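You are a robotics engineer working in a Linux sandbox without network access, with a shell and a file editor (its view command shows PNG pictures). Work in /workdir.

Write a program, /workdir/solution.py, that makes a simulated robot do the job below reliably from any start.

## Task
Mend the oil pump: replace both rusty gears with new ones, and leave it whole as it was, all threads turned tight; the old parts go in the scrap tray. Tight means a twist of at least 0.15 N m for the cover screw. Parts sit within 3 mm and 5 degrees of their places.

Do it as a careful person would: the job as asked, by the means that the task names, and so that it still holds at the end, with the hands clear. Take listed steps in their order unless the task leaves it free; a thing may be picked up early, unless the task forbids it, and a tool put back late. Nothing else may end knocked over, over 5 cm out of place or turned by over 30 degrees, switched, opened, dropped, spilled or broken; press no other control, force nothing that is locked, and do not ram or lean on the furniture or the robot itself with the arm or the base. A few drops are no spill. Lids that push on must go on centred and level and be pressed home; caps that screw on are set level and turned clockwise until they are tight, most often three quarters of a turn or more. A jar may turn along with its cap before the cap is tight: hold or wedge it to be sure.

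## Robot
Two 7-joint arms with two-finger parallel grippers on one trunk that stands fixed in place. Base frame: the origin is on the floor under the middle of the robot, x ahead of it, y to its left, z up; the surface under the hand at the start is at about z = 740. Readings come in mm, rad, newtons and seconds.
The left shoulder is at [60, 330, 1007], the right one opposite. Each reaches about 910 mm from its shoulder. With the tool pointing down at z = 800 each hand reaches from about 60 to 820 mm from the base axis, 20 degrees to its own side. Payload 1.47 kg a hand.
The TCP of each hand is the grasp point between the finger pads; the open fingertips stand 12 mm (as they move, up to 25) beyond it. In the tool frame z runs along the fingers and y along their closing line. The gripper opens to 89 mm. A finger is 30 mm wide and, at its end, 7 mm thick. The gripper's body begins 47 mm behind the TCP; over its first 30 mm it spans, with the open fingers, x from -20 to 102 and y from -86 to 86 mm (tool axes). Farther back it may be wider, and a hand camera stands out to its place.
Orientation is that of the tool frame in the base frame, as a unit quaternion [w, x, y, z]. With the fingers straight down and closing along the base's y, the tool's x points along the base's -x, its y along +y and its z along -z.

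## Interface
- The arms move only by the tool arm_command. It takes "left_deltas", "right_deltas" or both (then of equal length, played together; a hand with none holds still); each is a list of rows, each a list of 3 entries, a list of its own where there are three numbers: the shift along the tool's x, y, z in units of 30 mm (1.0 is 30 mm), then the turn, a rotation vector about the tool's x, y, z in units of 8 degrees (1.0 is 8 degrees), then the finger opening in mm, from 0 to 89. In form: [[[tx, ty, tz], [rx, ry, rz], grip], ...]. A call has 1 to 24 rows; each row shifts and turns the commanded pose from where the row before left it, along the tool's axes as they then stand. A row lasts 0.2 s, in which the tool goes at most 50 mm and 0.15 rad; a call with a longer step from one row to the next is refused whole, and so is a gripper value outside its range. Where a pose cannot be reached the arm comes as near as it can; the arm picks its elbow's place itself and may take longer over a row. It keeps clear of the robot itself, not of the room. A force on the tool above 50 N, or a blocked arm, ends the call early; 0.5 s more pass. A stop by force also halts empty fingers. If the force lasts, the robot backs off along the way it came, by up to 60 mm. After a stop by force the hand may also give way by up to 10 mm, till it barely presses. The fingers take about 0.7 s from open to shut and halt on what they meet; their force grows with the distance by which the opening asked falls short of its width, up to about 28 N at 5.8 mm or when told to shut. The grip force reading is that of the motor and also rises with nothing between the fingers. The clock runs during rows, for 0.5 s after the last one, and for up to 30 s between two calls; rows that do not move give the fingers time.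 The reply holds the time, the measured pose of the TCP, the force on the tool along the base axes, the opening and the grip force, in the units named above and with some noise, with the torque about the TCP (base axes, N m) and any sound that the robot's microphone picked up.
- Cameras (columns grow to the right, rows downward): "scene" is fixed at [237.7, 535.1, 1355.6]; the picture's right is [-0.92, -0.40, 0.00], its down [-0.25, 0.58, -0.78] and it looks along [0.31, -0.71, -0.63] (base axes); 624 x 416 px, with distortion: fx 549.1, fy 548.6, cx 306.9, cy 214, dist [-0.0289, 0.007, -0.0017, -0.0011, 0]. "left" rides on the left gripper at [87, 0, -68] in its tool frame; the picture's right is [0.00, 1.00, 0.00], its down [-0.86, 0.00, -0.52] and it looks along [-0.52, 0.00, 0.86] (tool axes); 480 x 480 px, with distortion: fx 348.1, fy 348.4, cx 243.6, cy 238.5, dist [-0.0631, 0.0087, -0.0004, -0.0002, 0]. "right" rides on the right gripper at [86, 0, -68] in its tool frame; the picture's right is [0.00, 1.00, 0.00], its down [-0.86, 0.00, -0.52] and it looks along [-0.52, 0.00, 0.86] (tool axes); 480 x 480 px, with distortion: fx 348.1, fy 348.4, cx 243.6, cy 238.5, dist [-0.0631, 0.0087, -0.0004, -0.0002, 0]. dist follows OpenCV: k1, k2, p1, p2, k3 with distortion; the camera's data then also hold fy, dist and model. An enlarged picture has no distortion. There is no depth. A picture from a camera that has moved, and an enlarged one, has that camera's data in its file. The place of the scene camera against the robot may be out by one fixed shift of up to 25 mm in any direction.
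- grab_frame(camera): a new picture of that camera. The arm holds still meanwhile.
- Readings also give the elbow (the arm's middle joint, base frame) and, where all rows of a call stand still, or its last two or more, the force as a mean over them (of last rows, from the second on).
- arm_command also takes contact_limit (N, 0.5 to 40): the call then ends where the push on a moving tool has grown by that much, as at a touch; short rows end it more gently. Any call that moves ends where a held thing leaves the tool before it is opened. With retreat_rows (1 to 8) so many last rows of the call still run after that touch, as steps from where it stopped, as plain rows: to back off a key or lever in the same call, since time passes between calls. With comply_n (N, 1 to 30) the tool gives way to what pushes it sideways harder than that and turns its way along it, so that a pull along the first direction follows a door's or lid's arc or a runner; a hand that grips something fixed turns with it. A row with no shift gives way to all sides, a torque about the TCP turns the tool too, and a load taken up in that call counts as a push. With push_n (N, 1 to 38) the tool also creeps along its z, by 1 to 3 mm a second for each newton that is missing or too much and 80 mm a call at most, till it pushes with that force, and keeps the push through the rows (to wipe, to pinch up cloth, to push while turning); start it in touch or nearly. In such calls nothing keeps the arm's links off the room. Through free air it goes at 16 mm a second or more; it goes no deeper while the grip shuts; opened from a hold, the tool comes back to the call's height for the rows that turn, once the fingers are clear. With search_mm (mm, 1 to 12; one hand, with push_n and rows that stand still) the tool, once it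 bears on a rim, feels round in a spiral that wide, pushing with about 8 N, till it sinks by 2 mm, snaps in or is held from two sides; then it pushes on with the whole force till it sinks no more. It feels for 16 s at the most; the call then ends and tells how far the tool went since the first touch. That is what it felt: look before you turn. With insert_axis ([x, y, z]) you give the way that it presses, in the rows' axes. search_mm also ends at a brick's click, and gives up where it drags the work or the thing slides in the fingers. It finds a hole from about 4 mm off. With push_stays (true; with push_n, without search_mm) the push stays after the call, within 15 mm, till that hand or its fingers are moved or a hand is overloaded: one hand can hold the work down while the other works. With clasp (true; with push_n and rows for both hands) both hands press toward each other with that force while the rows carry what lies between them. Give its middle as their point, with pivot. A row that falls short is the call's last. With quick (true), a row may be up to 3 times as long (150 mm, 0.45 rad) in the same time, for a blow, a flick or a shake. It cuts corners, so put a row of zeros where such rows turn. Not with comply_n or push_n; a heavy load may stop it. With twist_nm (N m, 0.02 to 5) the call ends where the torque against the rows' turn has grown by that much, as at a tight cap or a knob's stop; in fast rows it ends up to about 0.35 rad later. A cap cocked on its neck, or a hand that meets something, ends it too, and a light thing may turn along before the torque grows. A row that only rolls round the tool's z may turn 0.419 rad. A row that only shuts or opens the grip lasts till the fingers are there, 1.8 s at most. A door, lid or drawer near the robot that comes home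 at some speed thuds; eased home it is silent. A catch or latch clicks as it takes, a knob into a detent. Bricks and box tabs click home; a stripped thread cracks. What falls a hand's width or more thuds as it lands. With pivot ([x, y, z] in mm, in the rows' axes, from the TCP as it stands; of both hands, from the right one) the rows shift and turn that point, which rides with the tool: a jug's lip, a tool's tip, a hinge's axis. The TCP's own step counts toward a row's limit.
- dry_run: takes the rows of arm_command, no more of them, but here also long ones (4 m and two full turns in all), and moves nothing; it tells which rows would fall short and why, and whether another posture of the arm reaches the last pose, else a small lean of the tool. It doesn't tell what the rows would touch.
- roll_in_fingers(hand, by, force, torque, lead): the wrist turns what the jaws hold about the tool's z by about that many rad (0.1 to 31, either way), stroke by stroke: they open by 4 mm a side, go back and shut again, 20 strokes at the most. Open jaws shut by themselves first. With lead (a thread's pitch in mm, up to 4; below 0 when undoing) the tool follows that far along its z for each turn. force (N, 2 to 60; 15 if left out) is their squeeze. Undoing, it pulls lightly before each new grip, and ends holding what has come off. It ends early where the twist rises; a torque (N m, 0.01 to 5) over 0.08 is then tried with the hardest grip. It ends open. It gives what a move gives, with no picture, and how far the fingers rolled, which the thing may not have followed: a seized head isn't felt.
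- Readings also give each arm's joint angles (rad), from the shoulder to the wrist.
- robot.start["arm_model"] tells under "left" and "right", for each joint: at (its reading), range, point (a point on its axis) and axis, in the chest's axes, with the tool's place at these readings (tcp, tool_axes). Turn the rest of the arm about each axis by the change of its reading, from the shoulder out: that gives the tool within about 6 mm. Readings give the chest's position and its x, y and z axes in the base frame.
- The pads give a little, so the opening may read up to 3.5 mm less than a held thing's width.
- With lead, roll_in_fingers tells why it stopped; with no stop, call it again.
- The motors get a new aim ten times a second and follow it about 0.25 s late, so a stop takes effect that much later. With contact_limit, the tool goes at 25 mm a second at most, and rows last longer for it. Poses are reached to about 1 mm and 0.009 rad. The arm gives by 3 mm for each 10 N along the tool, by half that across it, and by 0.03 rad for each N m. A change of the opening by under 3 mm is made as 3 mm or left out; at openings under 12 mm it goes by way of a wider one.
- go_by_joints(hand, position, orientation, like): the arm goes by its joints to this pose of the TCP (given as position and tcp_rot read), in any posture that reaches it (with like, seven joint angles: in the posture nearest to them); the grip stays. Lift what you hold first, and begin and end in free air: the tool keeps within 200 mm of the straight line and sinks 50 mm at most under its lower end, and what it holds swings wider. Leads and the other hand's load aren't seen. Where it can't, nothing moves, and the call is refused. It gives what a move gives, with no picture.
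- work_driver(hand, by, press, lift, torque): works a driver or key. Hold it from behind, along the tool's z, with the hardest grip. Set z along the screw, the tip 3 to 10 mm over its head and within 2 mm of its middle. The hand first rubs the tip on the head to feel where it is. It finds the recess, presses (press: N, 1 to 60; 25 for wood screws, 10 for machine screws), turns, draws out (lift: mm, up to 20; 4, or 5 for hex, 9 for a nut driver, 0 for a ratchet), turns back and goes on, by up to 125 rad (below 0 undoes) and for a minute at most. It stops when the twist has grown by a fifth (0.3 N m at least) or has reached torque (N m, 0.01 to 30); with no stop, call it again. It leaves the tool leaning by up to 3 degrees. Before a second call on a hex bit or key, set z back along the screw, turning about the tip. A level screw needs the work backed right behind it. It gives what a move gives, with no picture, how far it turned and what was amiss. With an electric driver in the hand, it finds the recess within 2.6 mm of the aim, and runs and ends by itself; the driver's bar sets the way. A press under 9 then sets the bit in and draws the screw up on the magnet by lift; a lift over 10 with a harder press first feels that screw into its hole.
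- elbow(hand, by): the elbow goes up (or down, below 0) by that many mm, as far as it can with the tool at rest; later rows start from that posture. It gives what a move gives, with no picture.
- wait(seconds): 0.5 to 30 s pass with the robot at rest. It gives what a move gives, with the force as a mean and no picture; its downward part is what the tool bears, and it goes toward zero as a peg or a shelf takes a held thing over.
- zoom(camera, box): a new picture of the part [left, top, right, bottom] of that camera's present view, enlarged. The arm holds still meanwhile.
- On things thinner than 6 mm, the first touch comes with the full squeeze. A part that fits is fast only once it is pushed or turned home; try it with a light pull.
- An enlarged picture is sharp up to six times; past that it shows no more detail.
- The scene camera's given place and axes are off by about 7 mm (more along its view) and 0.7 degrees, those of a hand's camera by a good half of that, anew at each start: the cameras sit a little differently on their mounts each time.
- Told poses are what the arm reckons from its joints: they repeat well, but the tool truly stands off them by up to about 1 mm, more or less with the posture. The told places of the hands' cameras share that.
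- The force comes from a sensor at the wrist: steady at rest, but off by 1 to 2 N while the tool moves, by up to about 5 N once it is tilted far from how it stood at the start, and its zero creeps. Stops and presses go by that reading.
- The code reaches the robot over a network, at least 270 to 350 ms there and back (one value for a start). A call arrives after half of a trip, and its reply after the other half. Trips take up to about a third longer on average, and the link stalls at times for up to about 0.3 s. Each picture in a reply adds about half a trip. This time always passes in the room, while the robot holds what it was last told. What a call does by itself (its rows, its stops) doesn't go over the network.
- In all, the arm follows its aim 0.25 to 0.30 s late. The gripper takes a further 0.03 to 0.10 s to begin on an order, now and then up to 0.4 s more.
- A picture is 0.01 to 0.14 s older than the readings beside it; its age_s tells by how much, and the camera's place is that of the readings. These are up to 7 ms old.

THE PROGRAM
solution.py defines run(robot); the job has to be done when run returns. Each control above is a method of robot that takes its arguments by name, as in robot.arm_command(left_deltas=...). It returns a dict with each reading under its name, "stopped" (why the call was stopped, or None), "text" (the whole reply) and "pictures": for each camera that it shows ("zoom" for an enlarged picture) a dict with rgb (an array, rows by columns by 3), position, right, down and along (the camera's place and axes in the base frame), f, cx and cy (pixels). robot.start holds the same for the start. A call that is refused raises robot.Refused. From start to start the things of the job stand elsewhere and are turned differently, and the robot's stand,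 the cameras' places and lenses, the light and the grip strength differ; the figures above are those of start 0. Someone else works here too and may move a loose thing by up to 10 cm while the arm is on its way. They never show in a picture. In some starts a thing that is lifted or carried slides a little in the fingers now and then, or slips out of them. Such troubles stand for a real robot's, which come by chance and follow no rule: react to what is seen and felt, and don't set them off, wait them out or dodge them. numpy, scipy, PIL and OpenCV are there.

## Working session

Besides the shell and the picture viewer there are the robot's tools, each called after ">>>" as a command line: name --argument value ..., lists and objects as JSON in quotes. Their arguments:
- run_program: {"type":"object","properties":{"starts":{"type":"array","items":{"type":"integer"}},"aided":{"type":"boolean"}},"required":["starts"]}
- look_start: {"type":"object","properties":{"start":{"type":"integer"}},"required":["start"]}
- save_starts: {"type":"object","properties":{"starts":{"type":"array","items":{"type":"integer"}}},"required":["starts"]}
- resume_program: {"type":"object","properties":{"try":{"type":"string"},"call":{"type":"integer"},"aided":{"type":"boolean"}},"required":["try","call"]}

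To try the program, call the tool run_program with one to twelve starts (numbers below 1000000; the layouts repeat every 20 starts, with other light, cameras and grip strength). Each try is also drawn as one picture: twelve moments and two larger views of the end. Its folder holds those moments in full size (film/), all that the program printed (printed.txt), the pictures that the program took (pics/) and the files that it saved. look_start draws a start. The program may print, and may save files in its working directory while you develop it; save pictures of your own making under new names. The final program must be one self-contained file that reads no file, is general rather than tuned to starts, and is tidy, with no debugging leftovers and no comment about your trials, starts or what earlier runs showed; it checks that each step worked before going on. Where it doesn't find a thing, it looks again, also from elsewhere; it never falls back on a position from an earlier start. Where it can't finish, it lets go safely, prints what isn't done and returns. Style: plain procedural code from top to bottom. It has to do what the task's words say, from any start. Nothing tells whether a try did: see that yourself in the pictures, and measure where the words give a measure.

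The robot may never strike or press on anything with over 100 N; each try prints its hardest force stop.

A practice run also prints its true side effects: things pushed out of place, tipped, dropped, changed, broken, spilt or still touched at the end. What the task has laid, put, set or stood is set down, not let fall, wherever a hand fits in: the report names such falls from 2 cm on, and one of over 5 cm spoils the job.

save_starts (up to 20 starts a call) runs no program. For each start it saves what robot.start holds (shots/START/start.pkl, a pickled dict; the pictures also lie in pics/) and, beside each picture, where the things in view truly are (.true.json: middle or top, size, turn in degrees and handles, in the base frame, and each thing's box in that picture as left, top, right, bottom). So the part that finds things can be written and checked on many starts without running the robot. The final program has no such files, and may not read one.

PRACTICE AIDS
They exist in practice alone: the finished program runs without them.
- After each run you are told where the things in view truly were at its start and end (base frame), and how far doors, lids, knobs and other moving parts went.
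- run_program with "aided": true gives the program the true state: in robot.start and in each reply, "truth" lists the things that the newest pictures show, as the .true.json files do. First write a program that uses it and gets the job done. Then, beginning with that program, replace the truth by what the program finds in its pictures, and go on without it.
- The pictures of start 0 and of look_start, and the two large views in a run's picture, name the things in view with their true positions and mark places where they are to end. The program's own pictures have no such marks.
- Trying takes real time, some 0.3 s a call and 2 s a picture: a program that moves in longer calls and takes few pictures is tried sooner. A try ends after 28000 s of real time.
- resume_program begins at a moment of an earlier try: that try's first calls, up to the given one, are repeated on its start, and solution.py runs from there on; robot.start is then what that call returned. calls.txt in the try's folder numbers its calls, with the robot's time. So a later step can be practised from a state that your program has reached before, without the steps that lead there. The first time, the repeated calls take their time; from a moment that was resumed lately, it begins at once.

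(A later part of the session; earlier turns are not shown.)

```bash
cd /workdir; mkdir -p dev; cat > dev/lib0.py <<'EOF'
import numpy as np, cv2, pickle, json, time
from scipy.spatial.transform import Rotation as Rot

S = {}
def quat2R(q): return Rot.from_quat([q[1], q[2], q[3], q[0]]).as_matrix()
def R2quat(R):
    q = Rot.from_matrix(R).as_quat(); return [float(q[3]), float(q[0]), float(q[1]), float(q[2])]
def Rz(d): return Rot.from_euler('z', d, degrees=True).as_matrix()
def Ry(d): return Rot.from_euler('y', d, degrees=True).as_matrix()
def Rx(d): return Rot.from_euler('x', d, degrees=True).as_matrix()
DOWN = np.diag([-1., 1, -1])
def down(yaw=0, pitch=0): return Rz(yaw) @ Ry(pitch) @ DOWN
def init(robot):
    S['robot'] = robot; S['r'] = robot.start; S['n'] = 0
    S['grip'] = {h: min(89, max(0, robot.start[h + '_width'])) for h in ('left', 'right')}
def pose(h='right'):
    r = S['r']; return np.array(r[h + '_position'], float), quat2R(r[h + '_tcp_rot'])
def call(name, **k):
    r = getattr(S['robot'], name)(**k)
    if 'right_position' in r: S['r'] = r
    return r
def rows_to(p0, R0, p1, R1, g, step=40, astep=0.13):
    rv = Rot.from_matrix(R0.T @ R1).as_rotvec()
    n = max(1, int(np.ceil(max(np.linalg.norm(p1 - p0) / step, np.linalg.norm(rv) / astep))))
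    rows = []; R = R0
    for i in range(n):
        rows.append([[float(x) for x in R.T @ (p1 - p0) / n / 30], [float(x) for x in np.degrees(rv) / n / 8], float(g)])
        R = R @ Rot.from_rotvec(rv / n).as_matrix()
    return rows
def move(p, R=None, g=None, h='right', step=40, **k):
    p0, R0 = pose(h)
    if R is None: R = R0
    if g is not None: S['grip'][h] = g
    rows = rows_to(p0, R0, np.array(p, float), R, S['grip'][h], step)
    for i in range(0, len(rows), 24):
        r = call('arm_command', **{h + '_deltas': rows[i:i + 24]}, **k)
        if r['stopped']: break
    return r
def grip(g, h='right'):
    S['grip'][h] = g
    return call('arm_command', **{h + '_deltas': [[[0, 0, 0], [0, 0, 0], float(g)]]})
def st(tag='', h='right'):
    r = S['r']; p, R = pose(h)
    print(tag, 't', r['time_s'], 'p', r[h + '_position'], 'rv', np.round(Rot.from_matrix(R @ DOWN.T).as_rotvec(degrees=True), 1), 'F', r[h + '_ft_force'], 'T', r[h + '_wrist_torque'], 'w', r[h + '_width'], 'gf', r[h + '_gripper_force'], 'stop', r['stopped'])
def truth(name, r=None):
    return [t for t in (r or S['robot'].start)['truth'] if t['name'] == name and 'centre' in t]
def project(c, P):
    d = np.atleast_2d(P) - c['position']
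    x = d @ c['right'] / (d @ c['along']); y = d @ c['down'] / (d @ c['along'])
    if 'dist' in c:
        k1, k2, p1, p2, k3 = c['dist']; r2 = x * x + y * y; f = 1 + k1 * r2 + k2 * r2 * r2
        x, y = x * f + 2 * p1 * x * y + p2 * (r2 + 2 * x * x), y * f + p1 * (r2 + 2 * y * y) + 2 * p2 * x * y
    return np.stack([c['cx'] + c['f'] * x, c['cy'] + c.get('fy', c['f']) * y], -1)
def save(tag, pic, r, h='right'):
    d = dict(pic); d['tcp'] = pose(h); d['truth'] = r.get('truth')
    pickle.dump(d, open(tag + '.pkl', 'wb'))
    cv2.imwrite(tag + '.png', pic['rgb'][..., ::-1])
def shot(tag, cam='right'):
    r = call('grab_frame', camera=cam); save(tag, r['pictures'][cam], r); return r['pictures'][cam]
def zoom(tag, box, cam='right'):
    r = call('zoom', camera=cam, box=[int(b) for b in box]); save(tag, r['pictures']['zoom'], r); return r['pictures']['zoom']
def zoom_at(tag, pic, P, half, cam='right'):
    u, v = project(pic, P)[0]
    u = min(max(u, half), 480 - half); v = min(max(v, half), 480 - half)
    return zoom(tag, [u - half, v - half, u + half, v + half], cam)
def look_pose(P, dist, R):
    cam = np.array([86.5, 0, -68]); al = np.array([-0.517, 0, 0.856])
    return np.array(P) - R @ (cam + al * dist)
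EOF
cat > dev/e1.py <<'EOF'
def run(robot):
    init(robot)
    print(robot.start.keys()); print(robot.start['truth'])
    print([a for a in dir(robot) if not a.startswith('_')])
    P = np.array(truth('pump cover')[0]['centre'])
    r = move([300, 300, 1100], down(0), h='left'); st('l', 'left')
    print(r.keys(), r['text'], r['pictures'].keys())
    R = down(0, -35)
    r = move([420, -100, 1050], R); st()
    pic = shot('card')
    zoom('card1', [100, 100, 300, 300]); zoom('card2', [250, 100, 450, 300])
    R = down(0)
    r = move(look_pose(P, 220, R), R); st()
    pic = shot('pump'); z = zoom_at('pumpz', pic, P, 110)
    print({k: (v if k != 'rgb' else v.shape) for k, v in z.items()}); print(S['r']['text'])
    for i, t in enumerate(truth('new gear') + truth('hex key') + truth('gear block')):
        Q = np.array(t['centre'])
        r = move(look_pose(Q, 290, R), R); st()
        pic = shot('o%d' % i); zoom_at('oz%d' % i, pic, Q, 40 if i < 2 else 80)
EOF
cat dev/lib0.py dev/e1.py > solution.py
```

```text
(no output)
```

>>> run_program --starts '[0]' --aided true

```text
start 0: the program ran to its end; ended at 21 s after 20 calls; force stops 0; side effects: none; picture: runs/002_start0/film.png
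truly, at the start (base frame, mm): new gear middle [491.0, 53.0, 757.0], turned 1.0 degrees; new gear middle [620.0, -143.0, 757.0], turned -28.0 degrees; wear plate middle [500.0, -70.0, 799.0], turned -90.0 degrees; pump cover middle [500.0, -70.0, 817.0], turned -90.0 degrees; cover screw middle [500.0, -26.0, 806.0], turned -90.0 degrees; cover screw middle [500.0, -114.0, 806.0], turned -90.0 degrees; scrap tray top [500.0, 144.0, 744.0], turned -95.0 degrees; hex key middle [363.0, -157.0, 788.0], turned -116.0 degrees; key block middle [363.0, -156.0, 760.0], turned -116.0 degrees; gear block middle [490.0, -245.0, 755.0], turned -90.0 degrees; scrap tray middle [500.0, 144.0, 755.0], turned -95.0 degrees; copper bearing shell middle [478.0, 340.0, 760.0], turned 180.0 degrees; rod flange nut middle [390.0, 360.0, 746.0], turned -73.0 degrees; silver bearing shell middle [522.0, 340.0, 760.0], turned 180.0 degrees
truly, at the end (base frame, mm): new gear middle [491.0, 53.0, 757.0], turned 1.0 degrees; new gear middle [620.0, -143.0, 757.0], turned -28.0 degrees; wear plate middle [500.0, -70.0, 799.0], turned -90.0 degrees; pump cover middle [500.0, -70.0, 817.0], turned -90.0 degrees; cover screw middle [500.0, -26.0, 806.0], turned -90.0 degrees; cover screw middle [500.0, -114.0, 806.0], turned -90.0 degrees; scrap tray top [500.0, 144.0, 744.0], turned -95.0 degrees; hex key middle [363.0, -157.0, 788.0], turned -116.0 degrees; gear block middle [490.0, -245.0, 755.0], turned -90.0 degrees; key block middle [363.0, -156.0, 760.0], turned -116.0 degrees; rod flange nut middle [390.0, 360.0, 746.0], turned -73.0 degrees; rod flange nut middle [390.0, 420.0, 746.0], turned -90.0 degrees; copper bearing shell middle [478.0, 340.0, 760.0], turned 180.0 degrees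; leaflet middle [755.0, -57.0, 873.0], turned -102.0 degrees; silver bearing shell middle [522.0, 340.0, 760.0], turned 180.0 degrees; short wrist pin middle [500.0, 415.0, 757.0], turned -90.0 degrees
0.8, 299.5, 1100.8]
left_tcp_rot: [-0.001, 0.0, 1.0, 0.0]
left_ft_force: [0.0, 0.0, -0.2]
left_wrist_torque: [0.0, -0.01, 0.0]
left_width: 88.9
left_gripper_force: 0.2
left_joint angles: [0.885, -0.906, -0.408, 2.283, -0.321, 1.717, -2.566]
left_elbow: [-50.8, 499.0, 1226.0]
right_position: [353.1, -169.2, 1096.9]
right_tcp_rot: [0.001, 0.0, 1.0, 0.0]
right_ft_force: [0.0, -0.1, -0.1]
right_wrist_torque: [0.02, -0.01, 0.0]
right_width: 88.9
right_gripper_force: 0.0
right_joint angles: [1.103, -0.546, -0.433, 2.117, -0.222, 1.529, -2.405]
right_elbow: [29.2, -440.0, 1282.1]
left joints allow a turn about the tool's z of: [1.92, -6.283]
chest position: [-0.0, 0.0, 1006.8]
chest axes: [[1.0, 0.0, 0.0], [0.0, 1.0, 0.0], [0.0, 0.0, 1.0]] dict_keys([])
 t 4.4 p [419.9, -100.2, 1050.3] rv [  0.1 -34.8   0. ] F [0.4, 0.2, -0.3] T [-0.03, 0.01, 0.0] w 88.9 gf 0.2 stop None
 t 7.7 p [473.7, -69.7, 937.4] rv [-0.2 -0.2 -0.1] F [-0.2, 0.0, 0.3] T [0.01, -0.03, 0.01] w 88.9 gf 0.1 stop None
{'position': array([ 387.9,  -69.5, 1004.3]), 'right': array([ 1.0e-04,  1.0e+00, -1.8e-03]), 'down': array([0.853 , 0.0009, 0.5218]), 'along': array([ 0.5218, -0.0016, -0.853 ]), 'f': 750.0, 'cx': 241.2, 'cy': 247.6, 'age_s': 0.042, 'rgb': (480, 480, 3)}
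time_s: 7.7
left_position: [300.7, 299.5, 1100.8]
left_tcp_rot: [-0.001, -0.001, 1.0, 0.001]
left_ft_force: [-0.2, 0.0, 0.0]
left_wrist_torque: [0.01, -0.03, 0.0]
left_width: 88.9
left_gripper_force: 0.0
left_joint angles: [0.883, -0.906, -0.408, 2.283, -0.321, 1.717, -2.566]
left_elbow: [-50.8, 499.0, 1226.0]
right_position: [473.7, -69.7, 937.4]
right_tcp_rot: [0.002, 0.001, 1.0, -0.002]
right_ft_force: [-0.2, 0.0, 0.3]
right_wrist_torque: [0.01, -0.03, 0.01]
right_width: 88.9
right_gripper_force: 0.1
right_joint angles: [1.058, 0.105, -0.51, 2.021, 0.054, 1.03, -2.618]
right_elbow: [120.0, -276.1, 1294.0]
right joints allow a turn about the tool's z of: [6.283, -0.349]
chest position: [-0.0, 0.0, 1006.8]
chest axes: [[1.0, 0.0, 0.0], [0.0, 1.0, 0.0], [0.0, 0.0, 1.0]]
 t 10.4 p [426.9, 52.7, 937.0] rv [ 0.2  0.  -0.1] F [0.3, 0.1, 0.0] T [-0.01, 0.02, 0.0] w 88.9 gf 0.0 stop None
 t 13.9 p [557.7, -143.0, 937.2] rv [-0.1  0.   0.2] F [-0.3, 0.1, 0.0] T [0.0, -0.05, 0.0] w 88.9 gf 0.1 stop None
 t 17.3 p [299.3, -157.6, 968.7] rv [-0.1 -0.1  0.2] F [-0.2, 0.2, -0.1] T [-0.03, -0.02, 0.0] w 88.9 gf 0.1 stop None
 t 20.1 p [425.9, -245.3, 934.3] rv [ 0.3  0.2 -0.1] F [-0.2, 0.2, -0.3] T [-0.03, -0.03, -0.01] w 88.9 gf 0.1 stop None
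```

```bash
cd /workdir; ls -R runs/002_start0 | head -70; cat runs/002_start0/calls.txt | cut -c1-200 | head; head -c 1500 runs/002_start0/printed.txt | head -3 | cut -c1-600; sed -n 3p runs/002_start0/printed.txt; cat > dev/mont.py <<'EOF'
import sys, cv2, numpy as np
out, cols, *fs = sys.argv[1:]
cols = int(cols); size = 480
if fs[0].isdigit(): size = int(fs.pop(0))
ims = []
for f in fs:
    im = cv2.imread(f)
    if im is None: print('missing', f); continue
    s = size / max(im.shape[:2]); im = cv2.resize(im, None, fx=s, fy=s, interpolation=cv2.INTER_AREA if s < 1 else cv2.INTER_CUBIC)
    t = np.zeros((size, size, 3), np.uint8); t[:im.shape[0], :im.shape[1]] = im[:size, :size]
    cv2.putText(t, '/'.join(f.split('/')[-2:])[:-4], (3, 12), 0, 0.42, (0, 255, 255), 1); ims.append(t)
while len(ims) % cols: ims.append(np.zeros_like(ims[0]))
cv2.imwrite(out, np.vstack([np.hstack(ims[i:i + cols]) for i in range(0, len(ims), cols)]))
EOF
```

```text
runs/002_start0:
calls.txt
card.pkl
card.png
card1.pkl
card1.png
card2.pkl
card2.png
film
film.png
o0.pkl
o0.png
o1.pkl
o1.png
o2.pkl
o2.png
o3.pkl
o3.png
oz0.pkl
oz0.png
oz1.pkl
oz1.png
oz2.pkl
oz2.png
oz3.pkl
oz3.png
pics
printed.txt
pump.pkl
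pump.png
pumpz.pkl
pumpz.png
solution.py

runs/002_start0/film:
00_0s.png
01_0s.png
02_5s.png
03_5s.png
04_5s.png
05_10s.png
06_10s.png
07_17s.png
08_17s.png
09_17s.png
10_21s.png
11_21s.png

runs/002_start0/pics:
000_left.json
000_left.png
000_right.json
000_right.png
000_scene.json
000_scene.png
003_right.json
003_right.png
004_zoom.json
004_zoom.png
006_zoom.json
006_zoom.png
008_right.json
008_right.png
009_zoom.json
009_zoom.png
012_right.json
012_right.png
013_zoom.json
013_zoom.png
015_right.json
1 2.6 s arm_command
2 4.4 s arm_command
3 4.8 s grab_frame
4 5.2 s zoom
5 5.7 s zoom
6 7.7 s arm_command
7 8.1 s grab_frame
8 8.6 s zoom
9 10.4 s arm_command
10 10.8 s grab_frame
dict_keys(['stopped', 'text', 'time_s', 'left_position', 'left_tcp_rot', 'left_ft_force', 'left_wrist_torque', 'left_width', 'left_gripper_force', 'left_joint angles', 'left_elbow', 'right_position', 'right_tcp_rot', 'right_ft_force', 'right_wrist_torque', 'right_width', 'right_gripper_force', 'right_joint angles', 'right_elbow', 'chest position', 'chest axes', 'truth', 'pictures', 'arm_model'])
[{'name': 'new gear', 'centre': [491.0, 53.0, 757.0], 'size': [36.0, 34.0, 49.0], 'yaw': 1.0, 'tilt': 90, 'foot_top_z': [735.0, 779.0]}, {'name': 'new gear', 'centre': [620.0, -143.0, 757.0], 'size': [36.0, 34.0, 49.0], 'yaw': -28.0, 'tilt': 90, 'foot_top_z': [733.0, 781.0]}, {'name': 'wear plate', 'centre': [500.0, -70.0, 799.0], 'size': [110.0, 54.0, 6.0], 'yaw': -90.0, 'tilt': 0, 'foot_top_z': [796.0, 802.0]}, {'name': 'pump cover', 'centre': [500.0, -70.0, 817.0], 'size': [110.0, 54.0, 30.0], 'yaw': -90.0, 'tilt': 0, 'foot_top_z': [802.0, 832.0]}, {'name': 'cover screw', 'centre': [500.0, 
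['Refused', 'start']
```

```bash
cd /workdir/runs/002_start0; python3 ../../dev/mont.py ../../v/a.png 3 card.png card1.png card2.png pump.png pumpz.png oz0.png oz1.png oz2.png oz3.png
```

```text
(no output)
```

View /workdir/v/a.png

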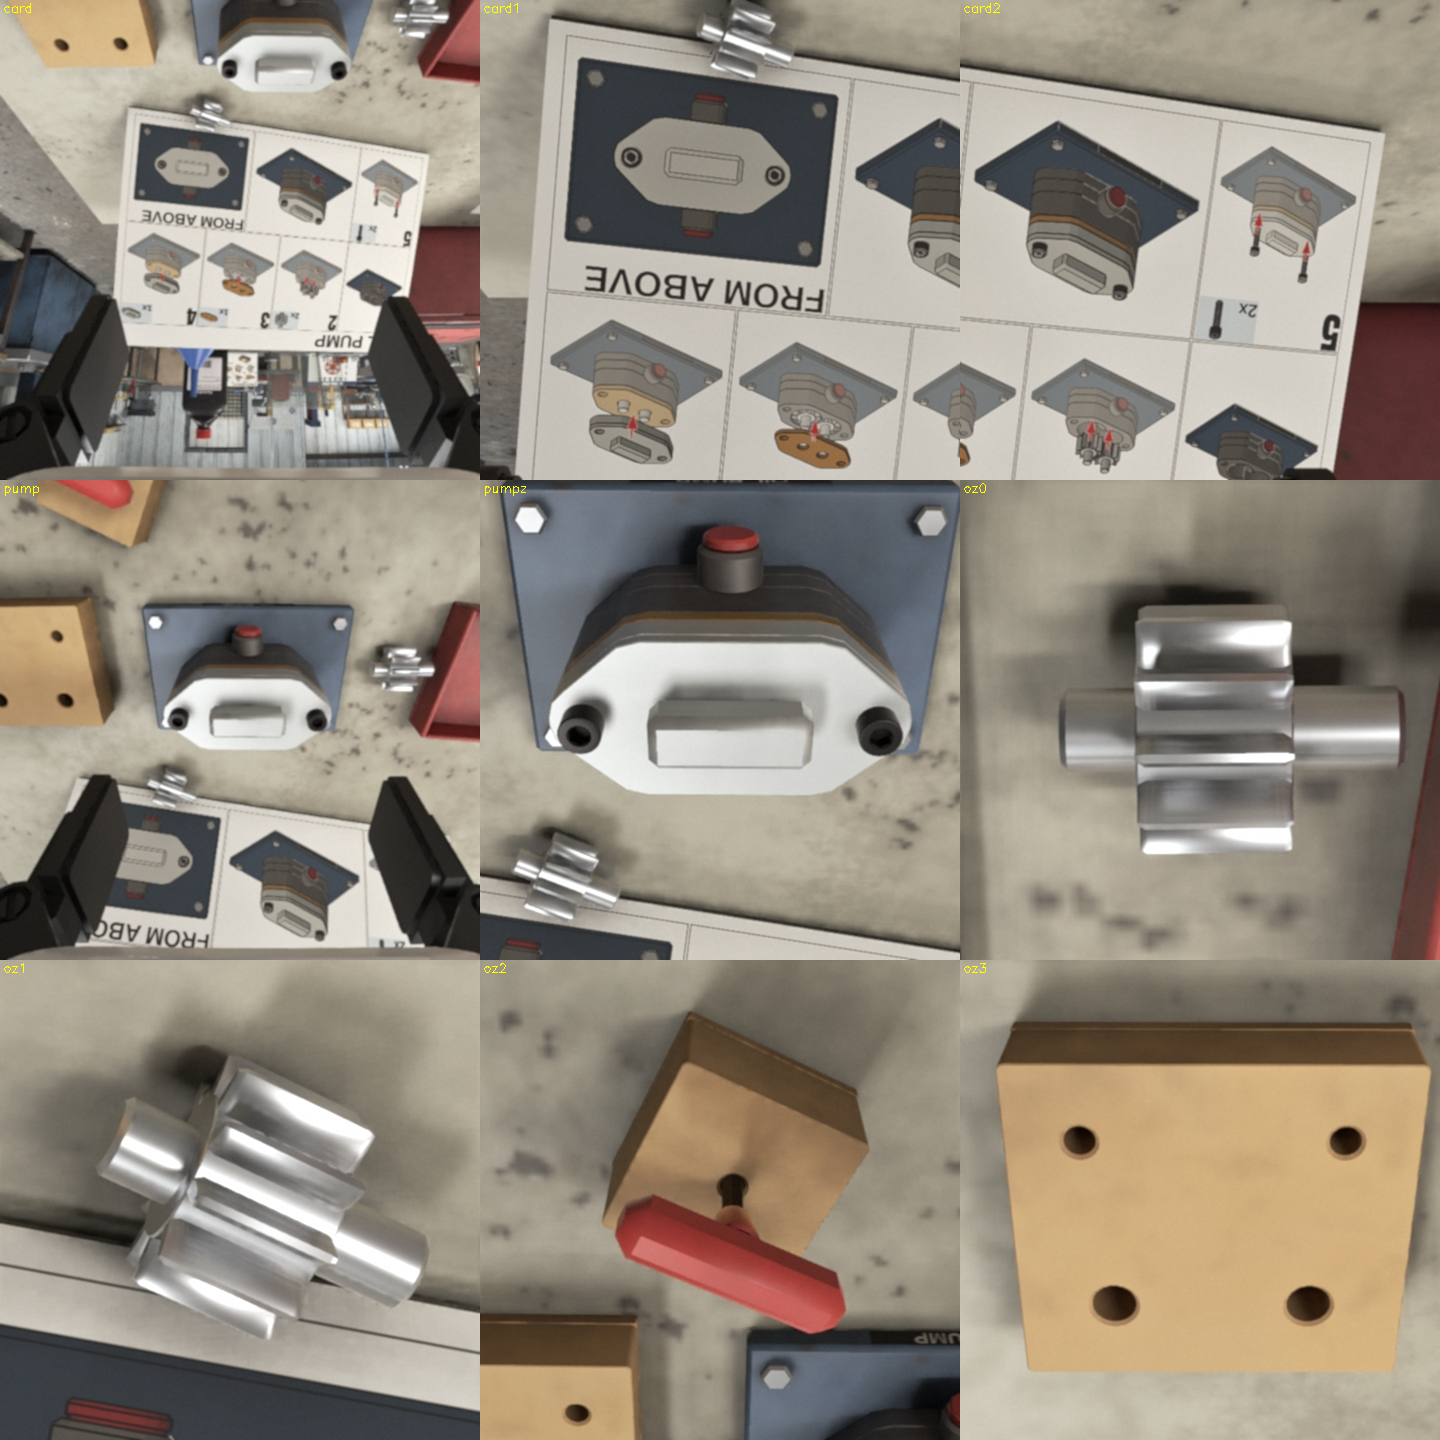

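```bash
cd /workdir; cat > dev/e2.py <<'EOF'
def run(robot):
    init(robot)
    r = move([300, 300, 1100], down(0), h='left')
    R = down(0)
    move([385, -20, 900], R)
    for g in (89, 70, 55, 40, 25, 13, 0):
        move([385, -20, 780], R, g=g); grip(g)
        shot('f%d' % g)
        r = move([385, -20, 740], R, contact_limit=2, step=2); st('touch %d' % g)
        if g == 89: print(r['text'])
        r = call('wait', seconds=0.5); st('  wait')
    move([385, -20, 900], R, g=30)
    r = call('dry_run', right_deltas=[[[-15, 0, 0], [0, 0, 0], 30]]); print(r)
    move([500, -114, 900], down(90), g=30); st()
    shot('above')
    r = move([500, -114, 860], down(90), g=30); st()
    shot('above2'); shot('sc', 'scene')
EOF
cat dev/lib0.py dev/e2.py > solution.py
```

```text
(no output)
```

>>> run_program --starts '[0]' --aided true

```text
start 0: the program ran to its end; ended at 66 s after 44 calls; force stops 0; side effects: none; picture: runs/003_start0/film.png
truly, at the start (base frame, mm): new gear middle [491.0, 53.0, 757.0], turned 1.0 degrees; new gear middle [620.0, -143.0, 757.0], turned -28.0 degrees; wear plate middle [500.0, -70.0, 799.0], turned -90.0 degrees; pump cover middle [500.0, -70.0, 817.0], turned -90.0 degrees; cover screw middle [500.0, -26.0, 806.0], turned -90.0 degrees; cover screw middle [500.0, -114.0, 806.0], turned -90.0 degrees; scrap tray top [500.0, 144.0, 744.0], turned -95.0 degrees; hex key middle [363.0, -157.0, 788.0], turned -116.0 degrees; key block middle [363.0, -156.0, 760.0], turned -116.0 degrees; gear block middle [490.0, -245.0, 755.0], turned -90.0 degrees; scrap tray middle [500.0, 144.0, 755.0], turned -95.0 degrees; copper bearing shell middle [478.0, 340.0, 760.0], turned 180.0 degrees; rod flange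 nut middle [390.0, 360.0, 746.0], turned -73.0 degrees; silver bearing shell middle [522.0, 340.0, 760.0], turned 180.0 degrees
truly, at the end (base frame, mm): new gear middle [491.0, 53.0, 757.0], turned 1.0 degrees; new gear middle [620.0, -143.0, 757.0], turned -28.0 degrees; wear plate middle [500.0, -70.0, 799.0], turned -90.0 degrees; pump cover middle [500.0, -70.0, 817.0], turned -90.0 degrees; cover screw middle [500.0, -26.0, 806.0], turned -90.0 degrees; cover screw middle [500.0, -114.0, 806.0], turned -90.0 degrees; scrap tray top [500.0, 144.0, 744.0], turned -95.0 degrees; hex key middle [363.0, -157.0, 788.0], turned -116.0 degrees; key block middle [363.0, -156.0, 760.0], turned -116.0 degrees; gear block middle [490.0, -245.0, 755.0], turned -90.0 degrees; leaflet middle [755.0, -57.0, 873.0], turned -102.0 degrees; scrap tray middle [500.0, 144.0, 755.0], turned -95.0 degrees; rod flange nut middle [390.0, 360.0, 746.0], turned -73.0 degrees; rod flange nut middle [390.0, 420.0, 746.0], turned -90.0 degrees; copper bearing shell middle [478.0, 340.0, 760.0], turned 180.0 degrees; silver bearing shell middle [522.0, 340.0, 760.0], turned 180.0 degrees
m here)', 'truth': [{'name': 'new gear', 'centre': [491.0, 53.0, 757.0], 'size': [36.0, 34.0, 49.0], 'yaw': 1.0, 'tilt': 90, 'foot_top_z': [735.0, 779.0]}, {'name': 'new gear', 'centre': [620.0, -143.0, 757.0], 'size': [36.0, 34.0, 49.0], 'yaw': -28.0, 'tilt': 90, 'foot_top_z': [733.0, 781.0]}, {'name': 'wear plate', 'centre': [500.0, -70.0, 799.0], 'size': [110.0, 54.0, 6.0], 'yaw': -90.0, 'tilt': 0, 'foot_top_z': [796.0, 802.0]}, {'name': 'pump cover', 'centre': [500.0, -70.0, 817.0], 'size': [110.0, 54.0, 30.0], 'yaw': -90.0, 'tilt': 0, 'foot_top_z': [802.0, 832.0]}, {'name': 'cover screw', 'centre':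 [500.0, -26.0, 806.0], 'size': [13.0, 13.0, 40.0], 'yaw': -90.0, 'tilt': 0, 'foot_top_z': [786.0, 826.0]}, {'name': 'cover screw', 'centre': [500.0, -114.0, 806.0], 'size': [13.0, 13.0, 40.0], 'yaw': -90.0, 'tilt': 0, 'foot_top_z': [786.0, 826.0]}, {'name': 'scrap tray', 'top': [500.0, 144.0, 744.0], 'size': [108.0, 98.0], 'yaw': -95.0}, {'name': 'hex key', 'centre': [363.0, -157.0, 788.0], 'size': [64.0, 16.0, 84.0], 'yaw': -116.0, 'tilt': 0, 'foot_top_z': [746.0, 830.0]}, {'name': 'key block', 'centre': [363.0, -156.0, 760.0], 'size': [60.0, 60.0, 40.0], 'yaw': -116.0, 'tilt': 0, 'foot_top_z': [740.0, 780.0]}, {'name': 'scrap tray', 'centre': [500.0, 144.0, 755.0], 'size': [120.0, 110.0, 30.0], 'yaw': -95.0, 'tilt': 0, 'foot_top_z': [740.0, 770.0]}, {'name': 'gear block', 'centre': [490.0, -245.0, 755.0], 'size': [110.0, 100.0, 30.0], 'yaw': -90.0, 'tilt': 0, 'foot_top_z': [740.0, 770.0]}, {'name': 'rod flange nut', 'centre': [390.0, 360.0, 746.0], 'size': [13.0, 15.0, 12.0], 'yaw': -73.0, 'tilt': 0, 'foot_top_z': [740.0, 752.0]}, {'name': 'leaflet', 'centre': [755.0, -57.0, 873.0], 'size': [420.0, 193.0, 265.0], 'yaw': -102.0, 'tilt': 0, 'foot_top_z': [740.0, 1005.0]}, {'name': 'rod flange nut', 'centre': [390.0, 420.0, 746.0], 'size': [13.0, 15.0, 12.0], 'yaw': -90.0, 'tilt': 0, 'foot_top_z': [740.0, 752.0]}, {'name': 'copper bearing shell', 'centre': [478.0, 340.0, 760.0], 'size': [18.0, 45.0, 22.0], 'yaw': 180.0, 'tilt': 0, 'foot_top_z': [749.0, 772.0]}, {'name': 'silver bearing shell', 'centre': [522.0, 340.0, 760.0], 'size': [18.0, 45.0, 22.0], 'yaw': 180.0, 'tilt': 0, 'foot_top_z': [749.0, 772.0]}], 'pictures': {}}
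 t 63.3 p [479.8, -97.2, 899.3] rv [ 0.6 -0.2 74.3] F [-0.8, 0.5, -0.3] T [-0.06, -0.11, -0.01] w 30.0 gf 0.0 stop None
 t 64.9 p [479.9, -97.2, 899.4] rv [ 0.1  0.  74.2] F [-0.4, 0.2, 0.0] T [-0.03, -0.06, 0.0] w 30.0 gf 0.0 stop None
```

```bash
cd /workdir/runs/003_start0; cut -c1-700 printed.txt | grep -v '^left\|^chest'; python3 ../../dev/mont.py ../../v/a.png 3 420 f89.png f55.png f25.png f13.png f0.png sc.png
```

```text
touch 89 t 11.6 p [385.3, -20.3, 752.4] rv [0. 0. 0.] F [0.0, 0.1, 0.2] T [-0.02, -0.02, 0.01] w 88.9 gf 0.1 stop stopped in row 17 (right hand): the force on the tool changed by as much as was asked; the commanded pose now lies on the row's line, as far along as the tool got
time_s: 11.6
right_position: [385.3, -20.3, 752.4]
right_tcp_rot: [0.0, 0.0, 1.0, 0.0]
right_ft_force: [0.0, 0.1, 0.2]
right_wrist_torque: [-0.02, -0.02, 0.01]
right_width: 88.9
right_gripper_force: 0.1
right_joint angles: [1.145, 0.36, -0.363, 2.32, 0.265, 0.499, -2.573]
right_elbow: [139.0, -202.2, 1263.8]
right joints allow a turn about the tool's z of: [6.283, -1.396]
stopped in row 17 (right hand): the force on the tool changed by as much as was asked; the commanded pose now lies on the row's line, as far along as the tool got
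  wait t 12.9 p [385.2, -20.3, 752.4] rv [0. 0. 0.] F [-0.1, 0.2, 0.3] T [-0.01, -0.01, 0.0] w 88.9 gf 0.3 stop None
touch 70 t 19.4 p [384.6, -19.4, 758.7] rv [0. 0. 0.] F [-0.1, -0.2, 0.4] T [0.01, -0.04, -0.01] w 69.9 gf 0.1 stop stopped in row 12 (right hand): the force on the tool changed by as much as was asked; the commanded pose now lies on the row's line, as far along as the tool got
  wait t 20.7 p [384.6, -19.3, 758.7] rv [0. 0. 0.] F [-0.4, 0.1, 0.3] T [-0.02, -0.06, 0.0] w 69.9 gf 0.0 stop None
touch 55 t 27.0 p [385.1, -20.0, 762.2] rv [0. 0. 0.] F [-0.3, 0.0, 0.3] T [0.0, -0.05, 0.0] w 55.1 gf 0.1 stop stopped in row 12 (right hand): the force on the tool changed by as much as was asked; the commanded pose now lies on the row's line, as far along as the tool got
  wait t 28.4 p [385.1, -19.9, 762.2] rv [0. 0. 0.] F [-0.3, 0.0, 0.4] T [0.0, -0.05, 0.0] w 55.1 gf 0.0 stop None
touch 40 t 34.4 p [385.2, -20.6, 764.2] rv [0. 0. 0.] F [-0.4, 0.1, 0.5] T [0.01, -0.06, 0.0] w 40.3 gf 0.0 stop stopped in row 10 (right hand): the force on the tool changed by as much as was asked; the commanded pose now lies on the row's line, as far along as the tool got
  wait t 35.7 p [385.2, -20.6, 764.2] rv [0. 0. 0.] F [-0.3, 0.2, 0.3] T [0.0, -0.06, 0.0] w 40.3 gf 0.4 stop None
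touch 25 t 41.7 p [384.7, -19.6, 765.4] rv [0. 0. 0.] F [-0.3, 0.0, 0.2] T [0.01, -0.05, 0.01] w 25.1 gf 0.1 stop stopped in row 10 (right hand): the force on the tool changed by as much as was asked; the commanded pose now lies on the row's line, as far along as the tool got
  wait t 43.0 p [384.7, -19.6, 765.4] rv [0. 0. 0.] F [-0.3, 0.1, 0.1] T [0.01, -0.05, 0.01] w 25.1 gf 0.1 stop None
touch 13 t 48.3 p [385.4, -20.1, 765.1] rv [0. 0. 0.] F [-0.3, 0.3, 0.2] T [-0.02, -0.05, 0.0] w 13.3 gf 0.1 stop stopped in row 9 (right hand): the force on the tool changed by as much as was asked; the commanded pose now lies on the row's line, as far along as the tool got
  wait t 49.6 p [385.4, -20.1, 765.1] rv [0. 0. 0.] F [-0.4, 0.2, 0.1] T [-0.03, -0.04, 0.0] w 13.3 gf 0.2 stop None
touch 0 t 55.0 p [384.7, -20.3, 764.2] rv [0. 0. 0.] F [-0.2, 0.3, 0.2] T [-0.04, -0.05, 0.01] w 0.0 gf 20.5 stop stopped in row 10 (right hand): the force on the tool changed by as much as was asked; the commanded pose now lies on the row's line, as far along as the tool got
  wait t 56.4 p [384.6, -20.3, 764.2] rv [0. 0. 0.] F [-0.3, 0.1, 0.1] T [-0.03, -0.04, 0.01] w 0.0 gf 21.5 stop None
{'stopped': None, 'text': 'right hand would fall short: row 1 (row 1: the arm is stretched; short by 136.0 mm and 0.0 rad; no clear posture reaches the last pose from here)', 'right hand would fall short': 'row 1 (row 1: the arm is stretched; short by 136.0 mm and 0.0 rad; no clear posture reaches the last pose from here)', 'truth': [{'name': 'new gear', 'centre': [491.0, 53.0, 757.0], 'size': [36.0, 34.0, 49.0], 'yaw': 1.0, 'tilt': 90, 'foot_top_z': [735.0, 779.0]}, {'name': 'new gear', 'centre': [620.0, -143.0, 757.0], 'size': [36.0, 34.0, 49.0], 'yaw': -28.0, 'tilt': 90, 'foot_top_z': [733.0, 781.0]}, {'name':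 'wear plate', 'centre': [500.0, -70.0, 799.0], 'size': [110.0, 54.0, 6.0], 'yaw
 t 63.3 p [479.8, -97.2, 899.3] rv [ 0.6 -0.2 74.3] F [-0.8, 0.5, -0.3] T [-0.06, -0.11, -0.01] w 30.0 gf 0.0 stop None
 t 64.9 p [479.9, -97.2, 899.4] rv [ 0.1  0.  74.2] F [-0.4, 0.2, 0.0] T [-0.03, -0.06, 0.0] w 30.0 gf 0.0 stop None
```

View /workdir/v/a.png

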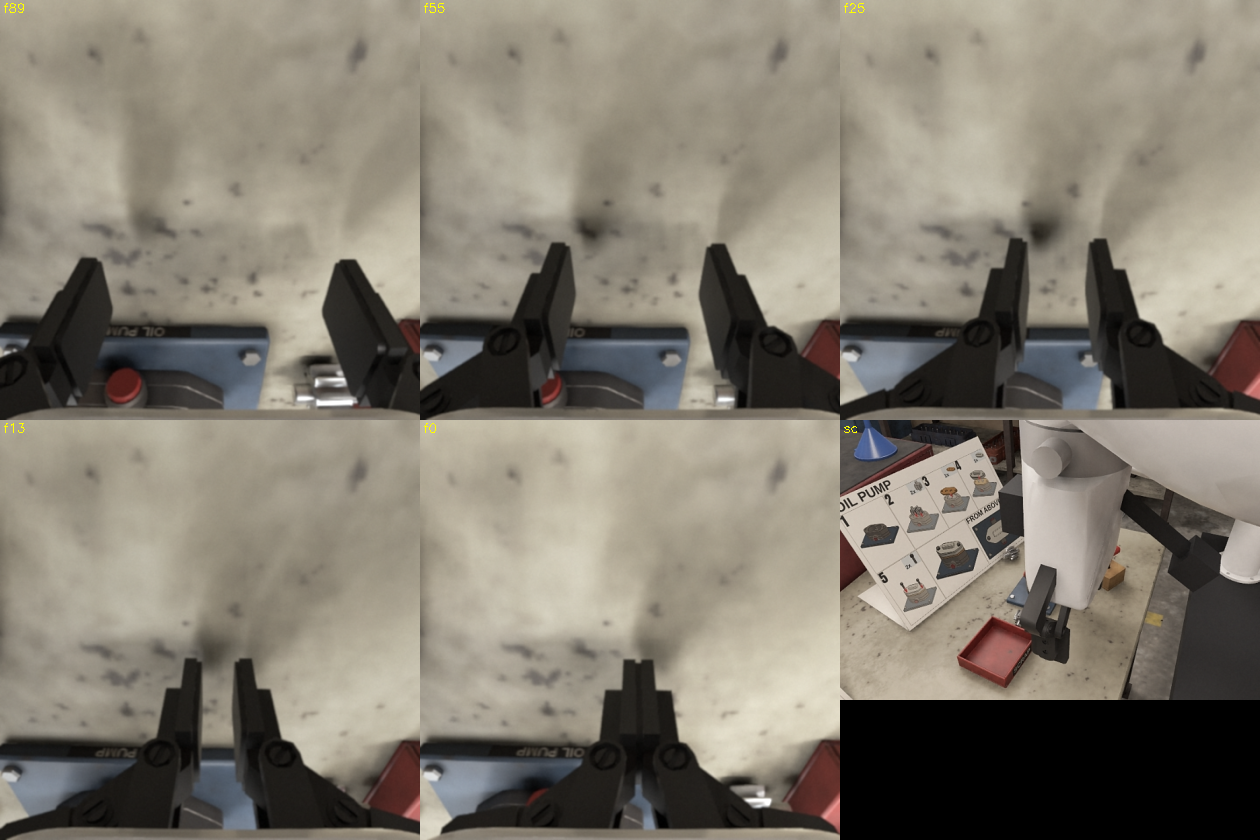

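```bash
cd /workdir
cat >> dev/lib0.py <<'EOF'
def fine(p, R=None, h='right', n=3, tol=0.15, **k):
    for i in range(n):
        r = move(p, R, h=h, **k)
        if np.linalg.norm(pose(h)[0] - p) < tol: break
    return r
def note(r):
    print('   >>', ' | '.join(l for l in r['text'].split('\n') if not l.startswith(('left', 'right_', 'chest', 'time_s', 'right joints'))))
def tr(names=('cover screw',)):
    r = call('grab_frame', camera='right')
    print('   truth', [(t['name'], t['centre'], t['yaw'], t['tilt']) for t in r['truth'] if t['name'] in names and 'centre' in t])
    return r
EOF
cat > dev/e3.py <<'EOF'
def run(robot):
    init(robot)
    r = move([300, 300, 1100], down(0), h='left')
    R = down(-110)
    move([500, -114, 900], R, g=24); st()
    for i in range(3):
        move([500, -114, 860], R); st('fine')
    shot('above')
    move([500, -114, 844.5], R, contact_limit=3); st()
    grip(0); st('shut')
    shot('held')
    for i in range(8):
        r = call('arm_command', right_deltas=[[[0, 0, 0], [0, 0, -5 / 8], 0]]); st('turn')
    tr()
    grip(18); st()
    tr()
    move([500, -114, 900], R); shot('after')
EOF
cat dev/lib0.py dev/e3.py > solution.py
```

```text
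(no output)
```

>>> run_program --starts '[0]' --aided true

```text
start 0: the program ran to its end; ended at 26 s after 22 calls; force stops 0; side effects: none; picture: runs/004_start0/film.png
truly, at the start (base frame, mm): new gear middle [491.0, 53.0, 757.0], turned 1.0 degrees; new gear middle [620.0, -143.0, 757.0], turned -28.0 degrees; wear plate middle [500.0, -70.0, 799.0], turned -90.0 degrees; pump cover middle [500.0, -70.0, 817.0], turned -90.0 degrees; cover screw middle [500.0, -26.0, 806.0], turned -90.0 degrees; cover screw middle [500.0, -114.0, 806.0], turned -90.0 degrees; scrap tray top [500.0, 144.0, 744.0], turned -95.0 degrees; hex key middle [363.0, -157.0, 788.0], turned -116.0 degrees; key block middle [363.0, -156.0, 760.0], turned -116.0 degrees; gear block middle [490.0, -245.0, 755.0], turned -90.0 degrees; scrap tray middle [500.0, 144.0, 755.0], turned -95.0 degrees; copper bearing shell middle [478.0, 340.0, 760.0], turned 180.0 degrees; rod flange nut middle [390.0, 360.0, 746.0], turned -73.0 degrees; silver bearing shell middle [522.0, 340.0, 760.0], turned 180.0 degrees
truly, at the end (base frame, mm): new gear middle [491.0, 53.0, 757.0], turned 1.0 degrees; new gear middle [620.0, -143.0, 757.0], turned -28.0 degrees; wear plate middle [500.0, -70.0, 799.0], turned -90.0 degrees; pump cover middle [500.0, -70.0, 817.0], turned -90.0 degrees; cover screw middle [500.0, -26.0, 806.0], turned -90.0 degrees; cover screw middle [500.0, -115.0, 806.0], turned -50.0 degrees; scrap tray top [500.0, 144.0, 744.0], turned -95.0 degrees; hex key middle [363.0, -157.0, 788.0], turned -116.0 degrees; gear block middle [490.0, -245.0, 755.0], turned -90.0 degrees; key block middle [363.0, -156.0, 760.0], turned -116.0 degrees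; leaflet middle [755.0, -57.0, 873.0], turned -102.0 degrees; scrap tray middle [500.0, 144.0, 755.0], turned -95.0 degrees; rod flange nut middle [390.0, 360.0, 746.0], turned -73.0 degrees; rod flange nut middle [390.0, 420.0, 746.0], turned -90.0 degrees; copper bearing shell middle [478.0, 340.0, 760.0], turned 180.0 degrees; silver bearing shell middle [522.0, 340.0, 760.0], turned 180.0 degrees
 t 5.8 p [499.9, -114.6, 899.4] rv [-0.0e+00  1.0e-01 -1.1e+02] F [-0.2, -0.3, 0.0] T [0.04, -0.04, 0.0] w 23.6 gf 0.0 stop None
fine t 6.8 p [499.6, -114.4, 860.7] rv [-0.0e+00  1.0e-01 -1.1e+02] F [-0.3, -0.1, -0.4] T [0.01, -0.04, 0.01] w 23.6 gf 0.0 stop None
fine t 8.0 p [500.5, -113.6, 860.0] rv [ 1.0e-01  1.0e-01 -1.1e+02] F [-0.1, 0.0, 0.0] T [0.0, -0.02, 0.0] w 23.6 gf 0.2 stop None
fine t 9.1 p [499.9, -113.2, 860.0] rv [-1.000e-01 -5.000e-01 -1.099e+02] F [-0.2, 0.1, 0.0] T [-0.01, -0.03, 0.0] w 23.6 gf 0.2 stop None
 t 11.0 p [499.7, -114.3, 844.2] rv [ 1.0e-01 -0.0e+00 -1.1e+02] F [0.1, 0.0, 0.0] T [0.0, 0.02, 0.01] w 23.6 gf 0.2 stop None
shut t 12.2 p [499.8, -114.2, 844.3] rv [ 1.0e-01 -0.0e+00 -1.1e+02] F [0.0, 0.1, 0.0] T [-0.02, -0.05, -0.01] w 12.9 gf 28.1 stop None
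turn t 13.8 p [499.8, -114.2, 844.3] rv [ 1.000e-01 -0.000e+00 -1.052e+02] F [-0.1, 0.4, 0.1] T [-0.01, -0.04, -0.04] w 12.9 gf 28.2 stop None
turn t 14.9 p [499.8, -114.2, 844.3] rv [ 1.000e-01  1.000e-01 -1.004e+02] F [-0.1, 0.1, 0.0] T [0.0, -0.04, -0.03] w 12.9 gf 27.6 stop None
turn t 16.0 p [499.8, -114.2, 844.4] rv [  0.1   0.1 -95.3] F [0.0, -0.1, 0.0] T [-0.04, -0.03, -0.01] w 12.9 gf 28.0 stop None
turn t 17.0 p [499.8, -114.2, 844.4] rv [  0.1   0.1 -90.2] F [-0.2, 0.3, 0.0] T [0.0, -0.02, -0.01] w 12.9 gf 27.9 stop None
turn t 18.1 p [499.8, -114.3, 844.4] rv [  0.    0.1 -85.1] F [-0.1, -0.2, -0.1] T [-0.01, -0.03, 0.01] w 12.9 gf 27.9 stop None
turn t 19.1 p [499.8, -114.3, 844.4] rv [  0.    0.  -80.2] F [-0.3, 0.6, -0.1] T [-0.03, -0.02, -0.01] w 12.9 gf 27.7 stop None
turn t 20.2 p [499.8, -114.3, 844.4] rv [  0.1   0.1 -75. ] F [0.0, -0.3, 0.0] T [-0.01, -0.04, 0.01] w 12.9 gf 27.6 stop None
turn t 21.3 p [499.8, -114.2, 844.4] rv [  0.    0.1 -70. ] F [-0.3, 0.2, 0.1] T [-0.01, -0.02, -0.01] w 12.9 gf 27.9 stop None
   truth [('cover screw', [500.0, -26.0, 806.0], -90.0, 0), ('cover screw', [500.0, -114.0, 806.0], -50.0, 0)]
 t 23.0 p [499.8, -114.2, 844.5] rv [  0.    0.1 -70. ] F [-0.3, 0.0, -0.1] T [0.0, -0.04, 0.0] w 17.5 gf 0.0 stop None
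   truth [('cover screw', [500.0, -26.0, 806.0], -90.0, 0), ('cover screw', [500.0, -115.0, 806.0], -50.0, 0)]
```

```bash
cd /workdir; cat > dev/e4.py <<'EOF'
def run(robot):
    init(robot)
    r = move([300, 300, 1100], down(0), h='left')
    R = down(-110)
    move([500, -114, 900], R, g=24); st()
    for d in ([0,0,0],[0,0,0],[.2,0,0],[.2,0,0],[.2,0,0],[.5,0,0],[-.5,0,0],[0,.3,0],[0,.3,0],[0,-.3,0],[0,0,1],[0,0,1],[0,0,5],[0,0,-5],[0,0,-2],[0,0,0]):
        r = call('arm_command', right_deltas=[[[x / 30 for x in d], [0, 0, 0], 24]]); st(str(d))
    for d in ([0,0,5],[0,0,-5],[0,0,5],[0,0,-5]):
        r = call('arm_command', right_deltas=[[[x / 30 for x in d], [0, 0, 0], 24]] + [[[0,0,0],[0,0,0],24]]*4); st(str(d)+' settle')
    move([500, -114, 860], R); st()
    move([500, -114, 844.5], R, contact_limit=3); st()
    for i in range(5):
        r = call('roll_in_fingers', hand='right', by=-12, force=25, lead=-1.25); st('roll'); note(r)
        tr()
        if r['right_width'] < 14: break
    shot('held')
EOF
cat dev/lib0.py dev/e4.py > solution.py
```

```text
(no output)
```

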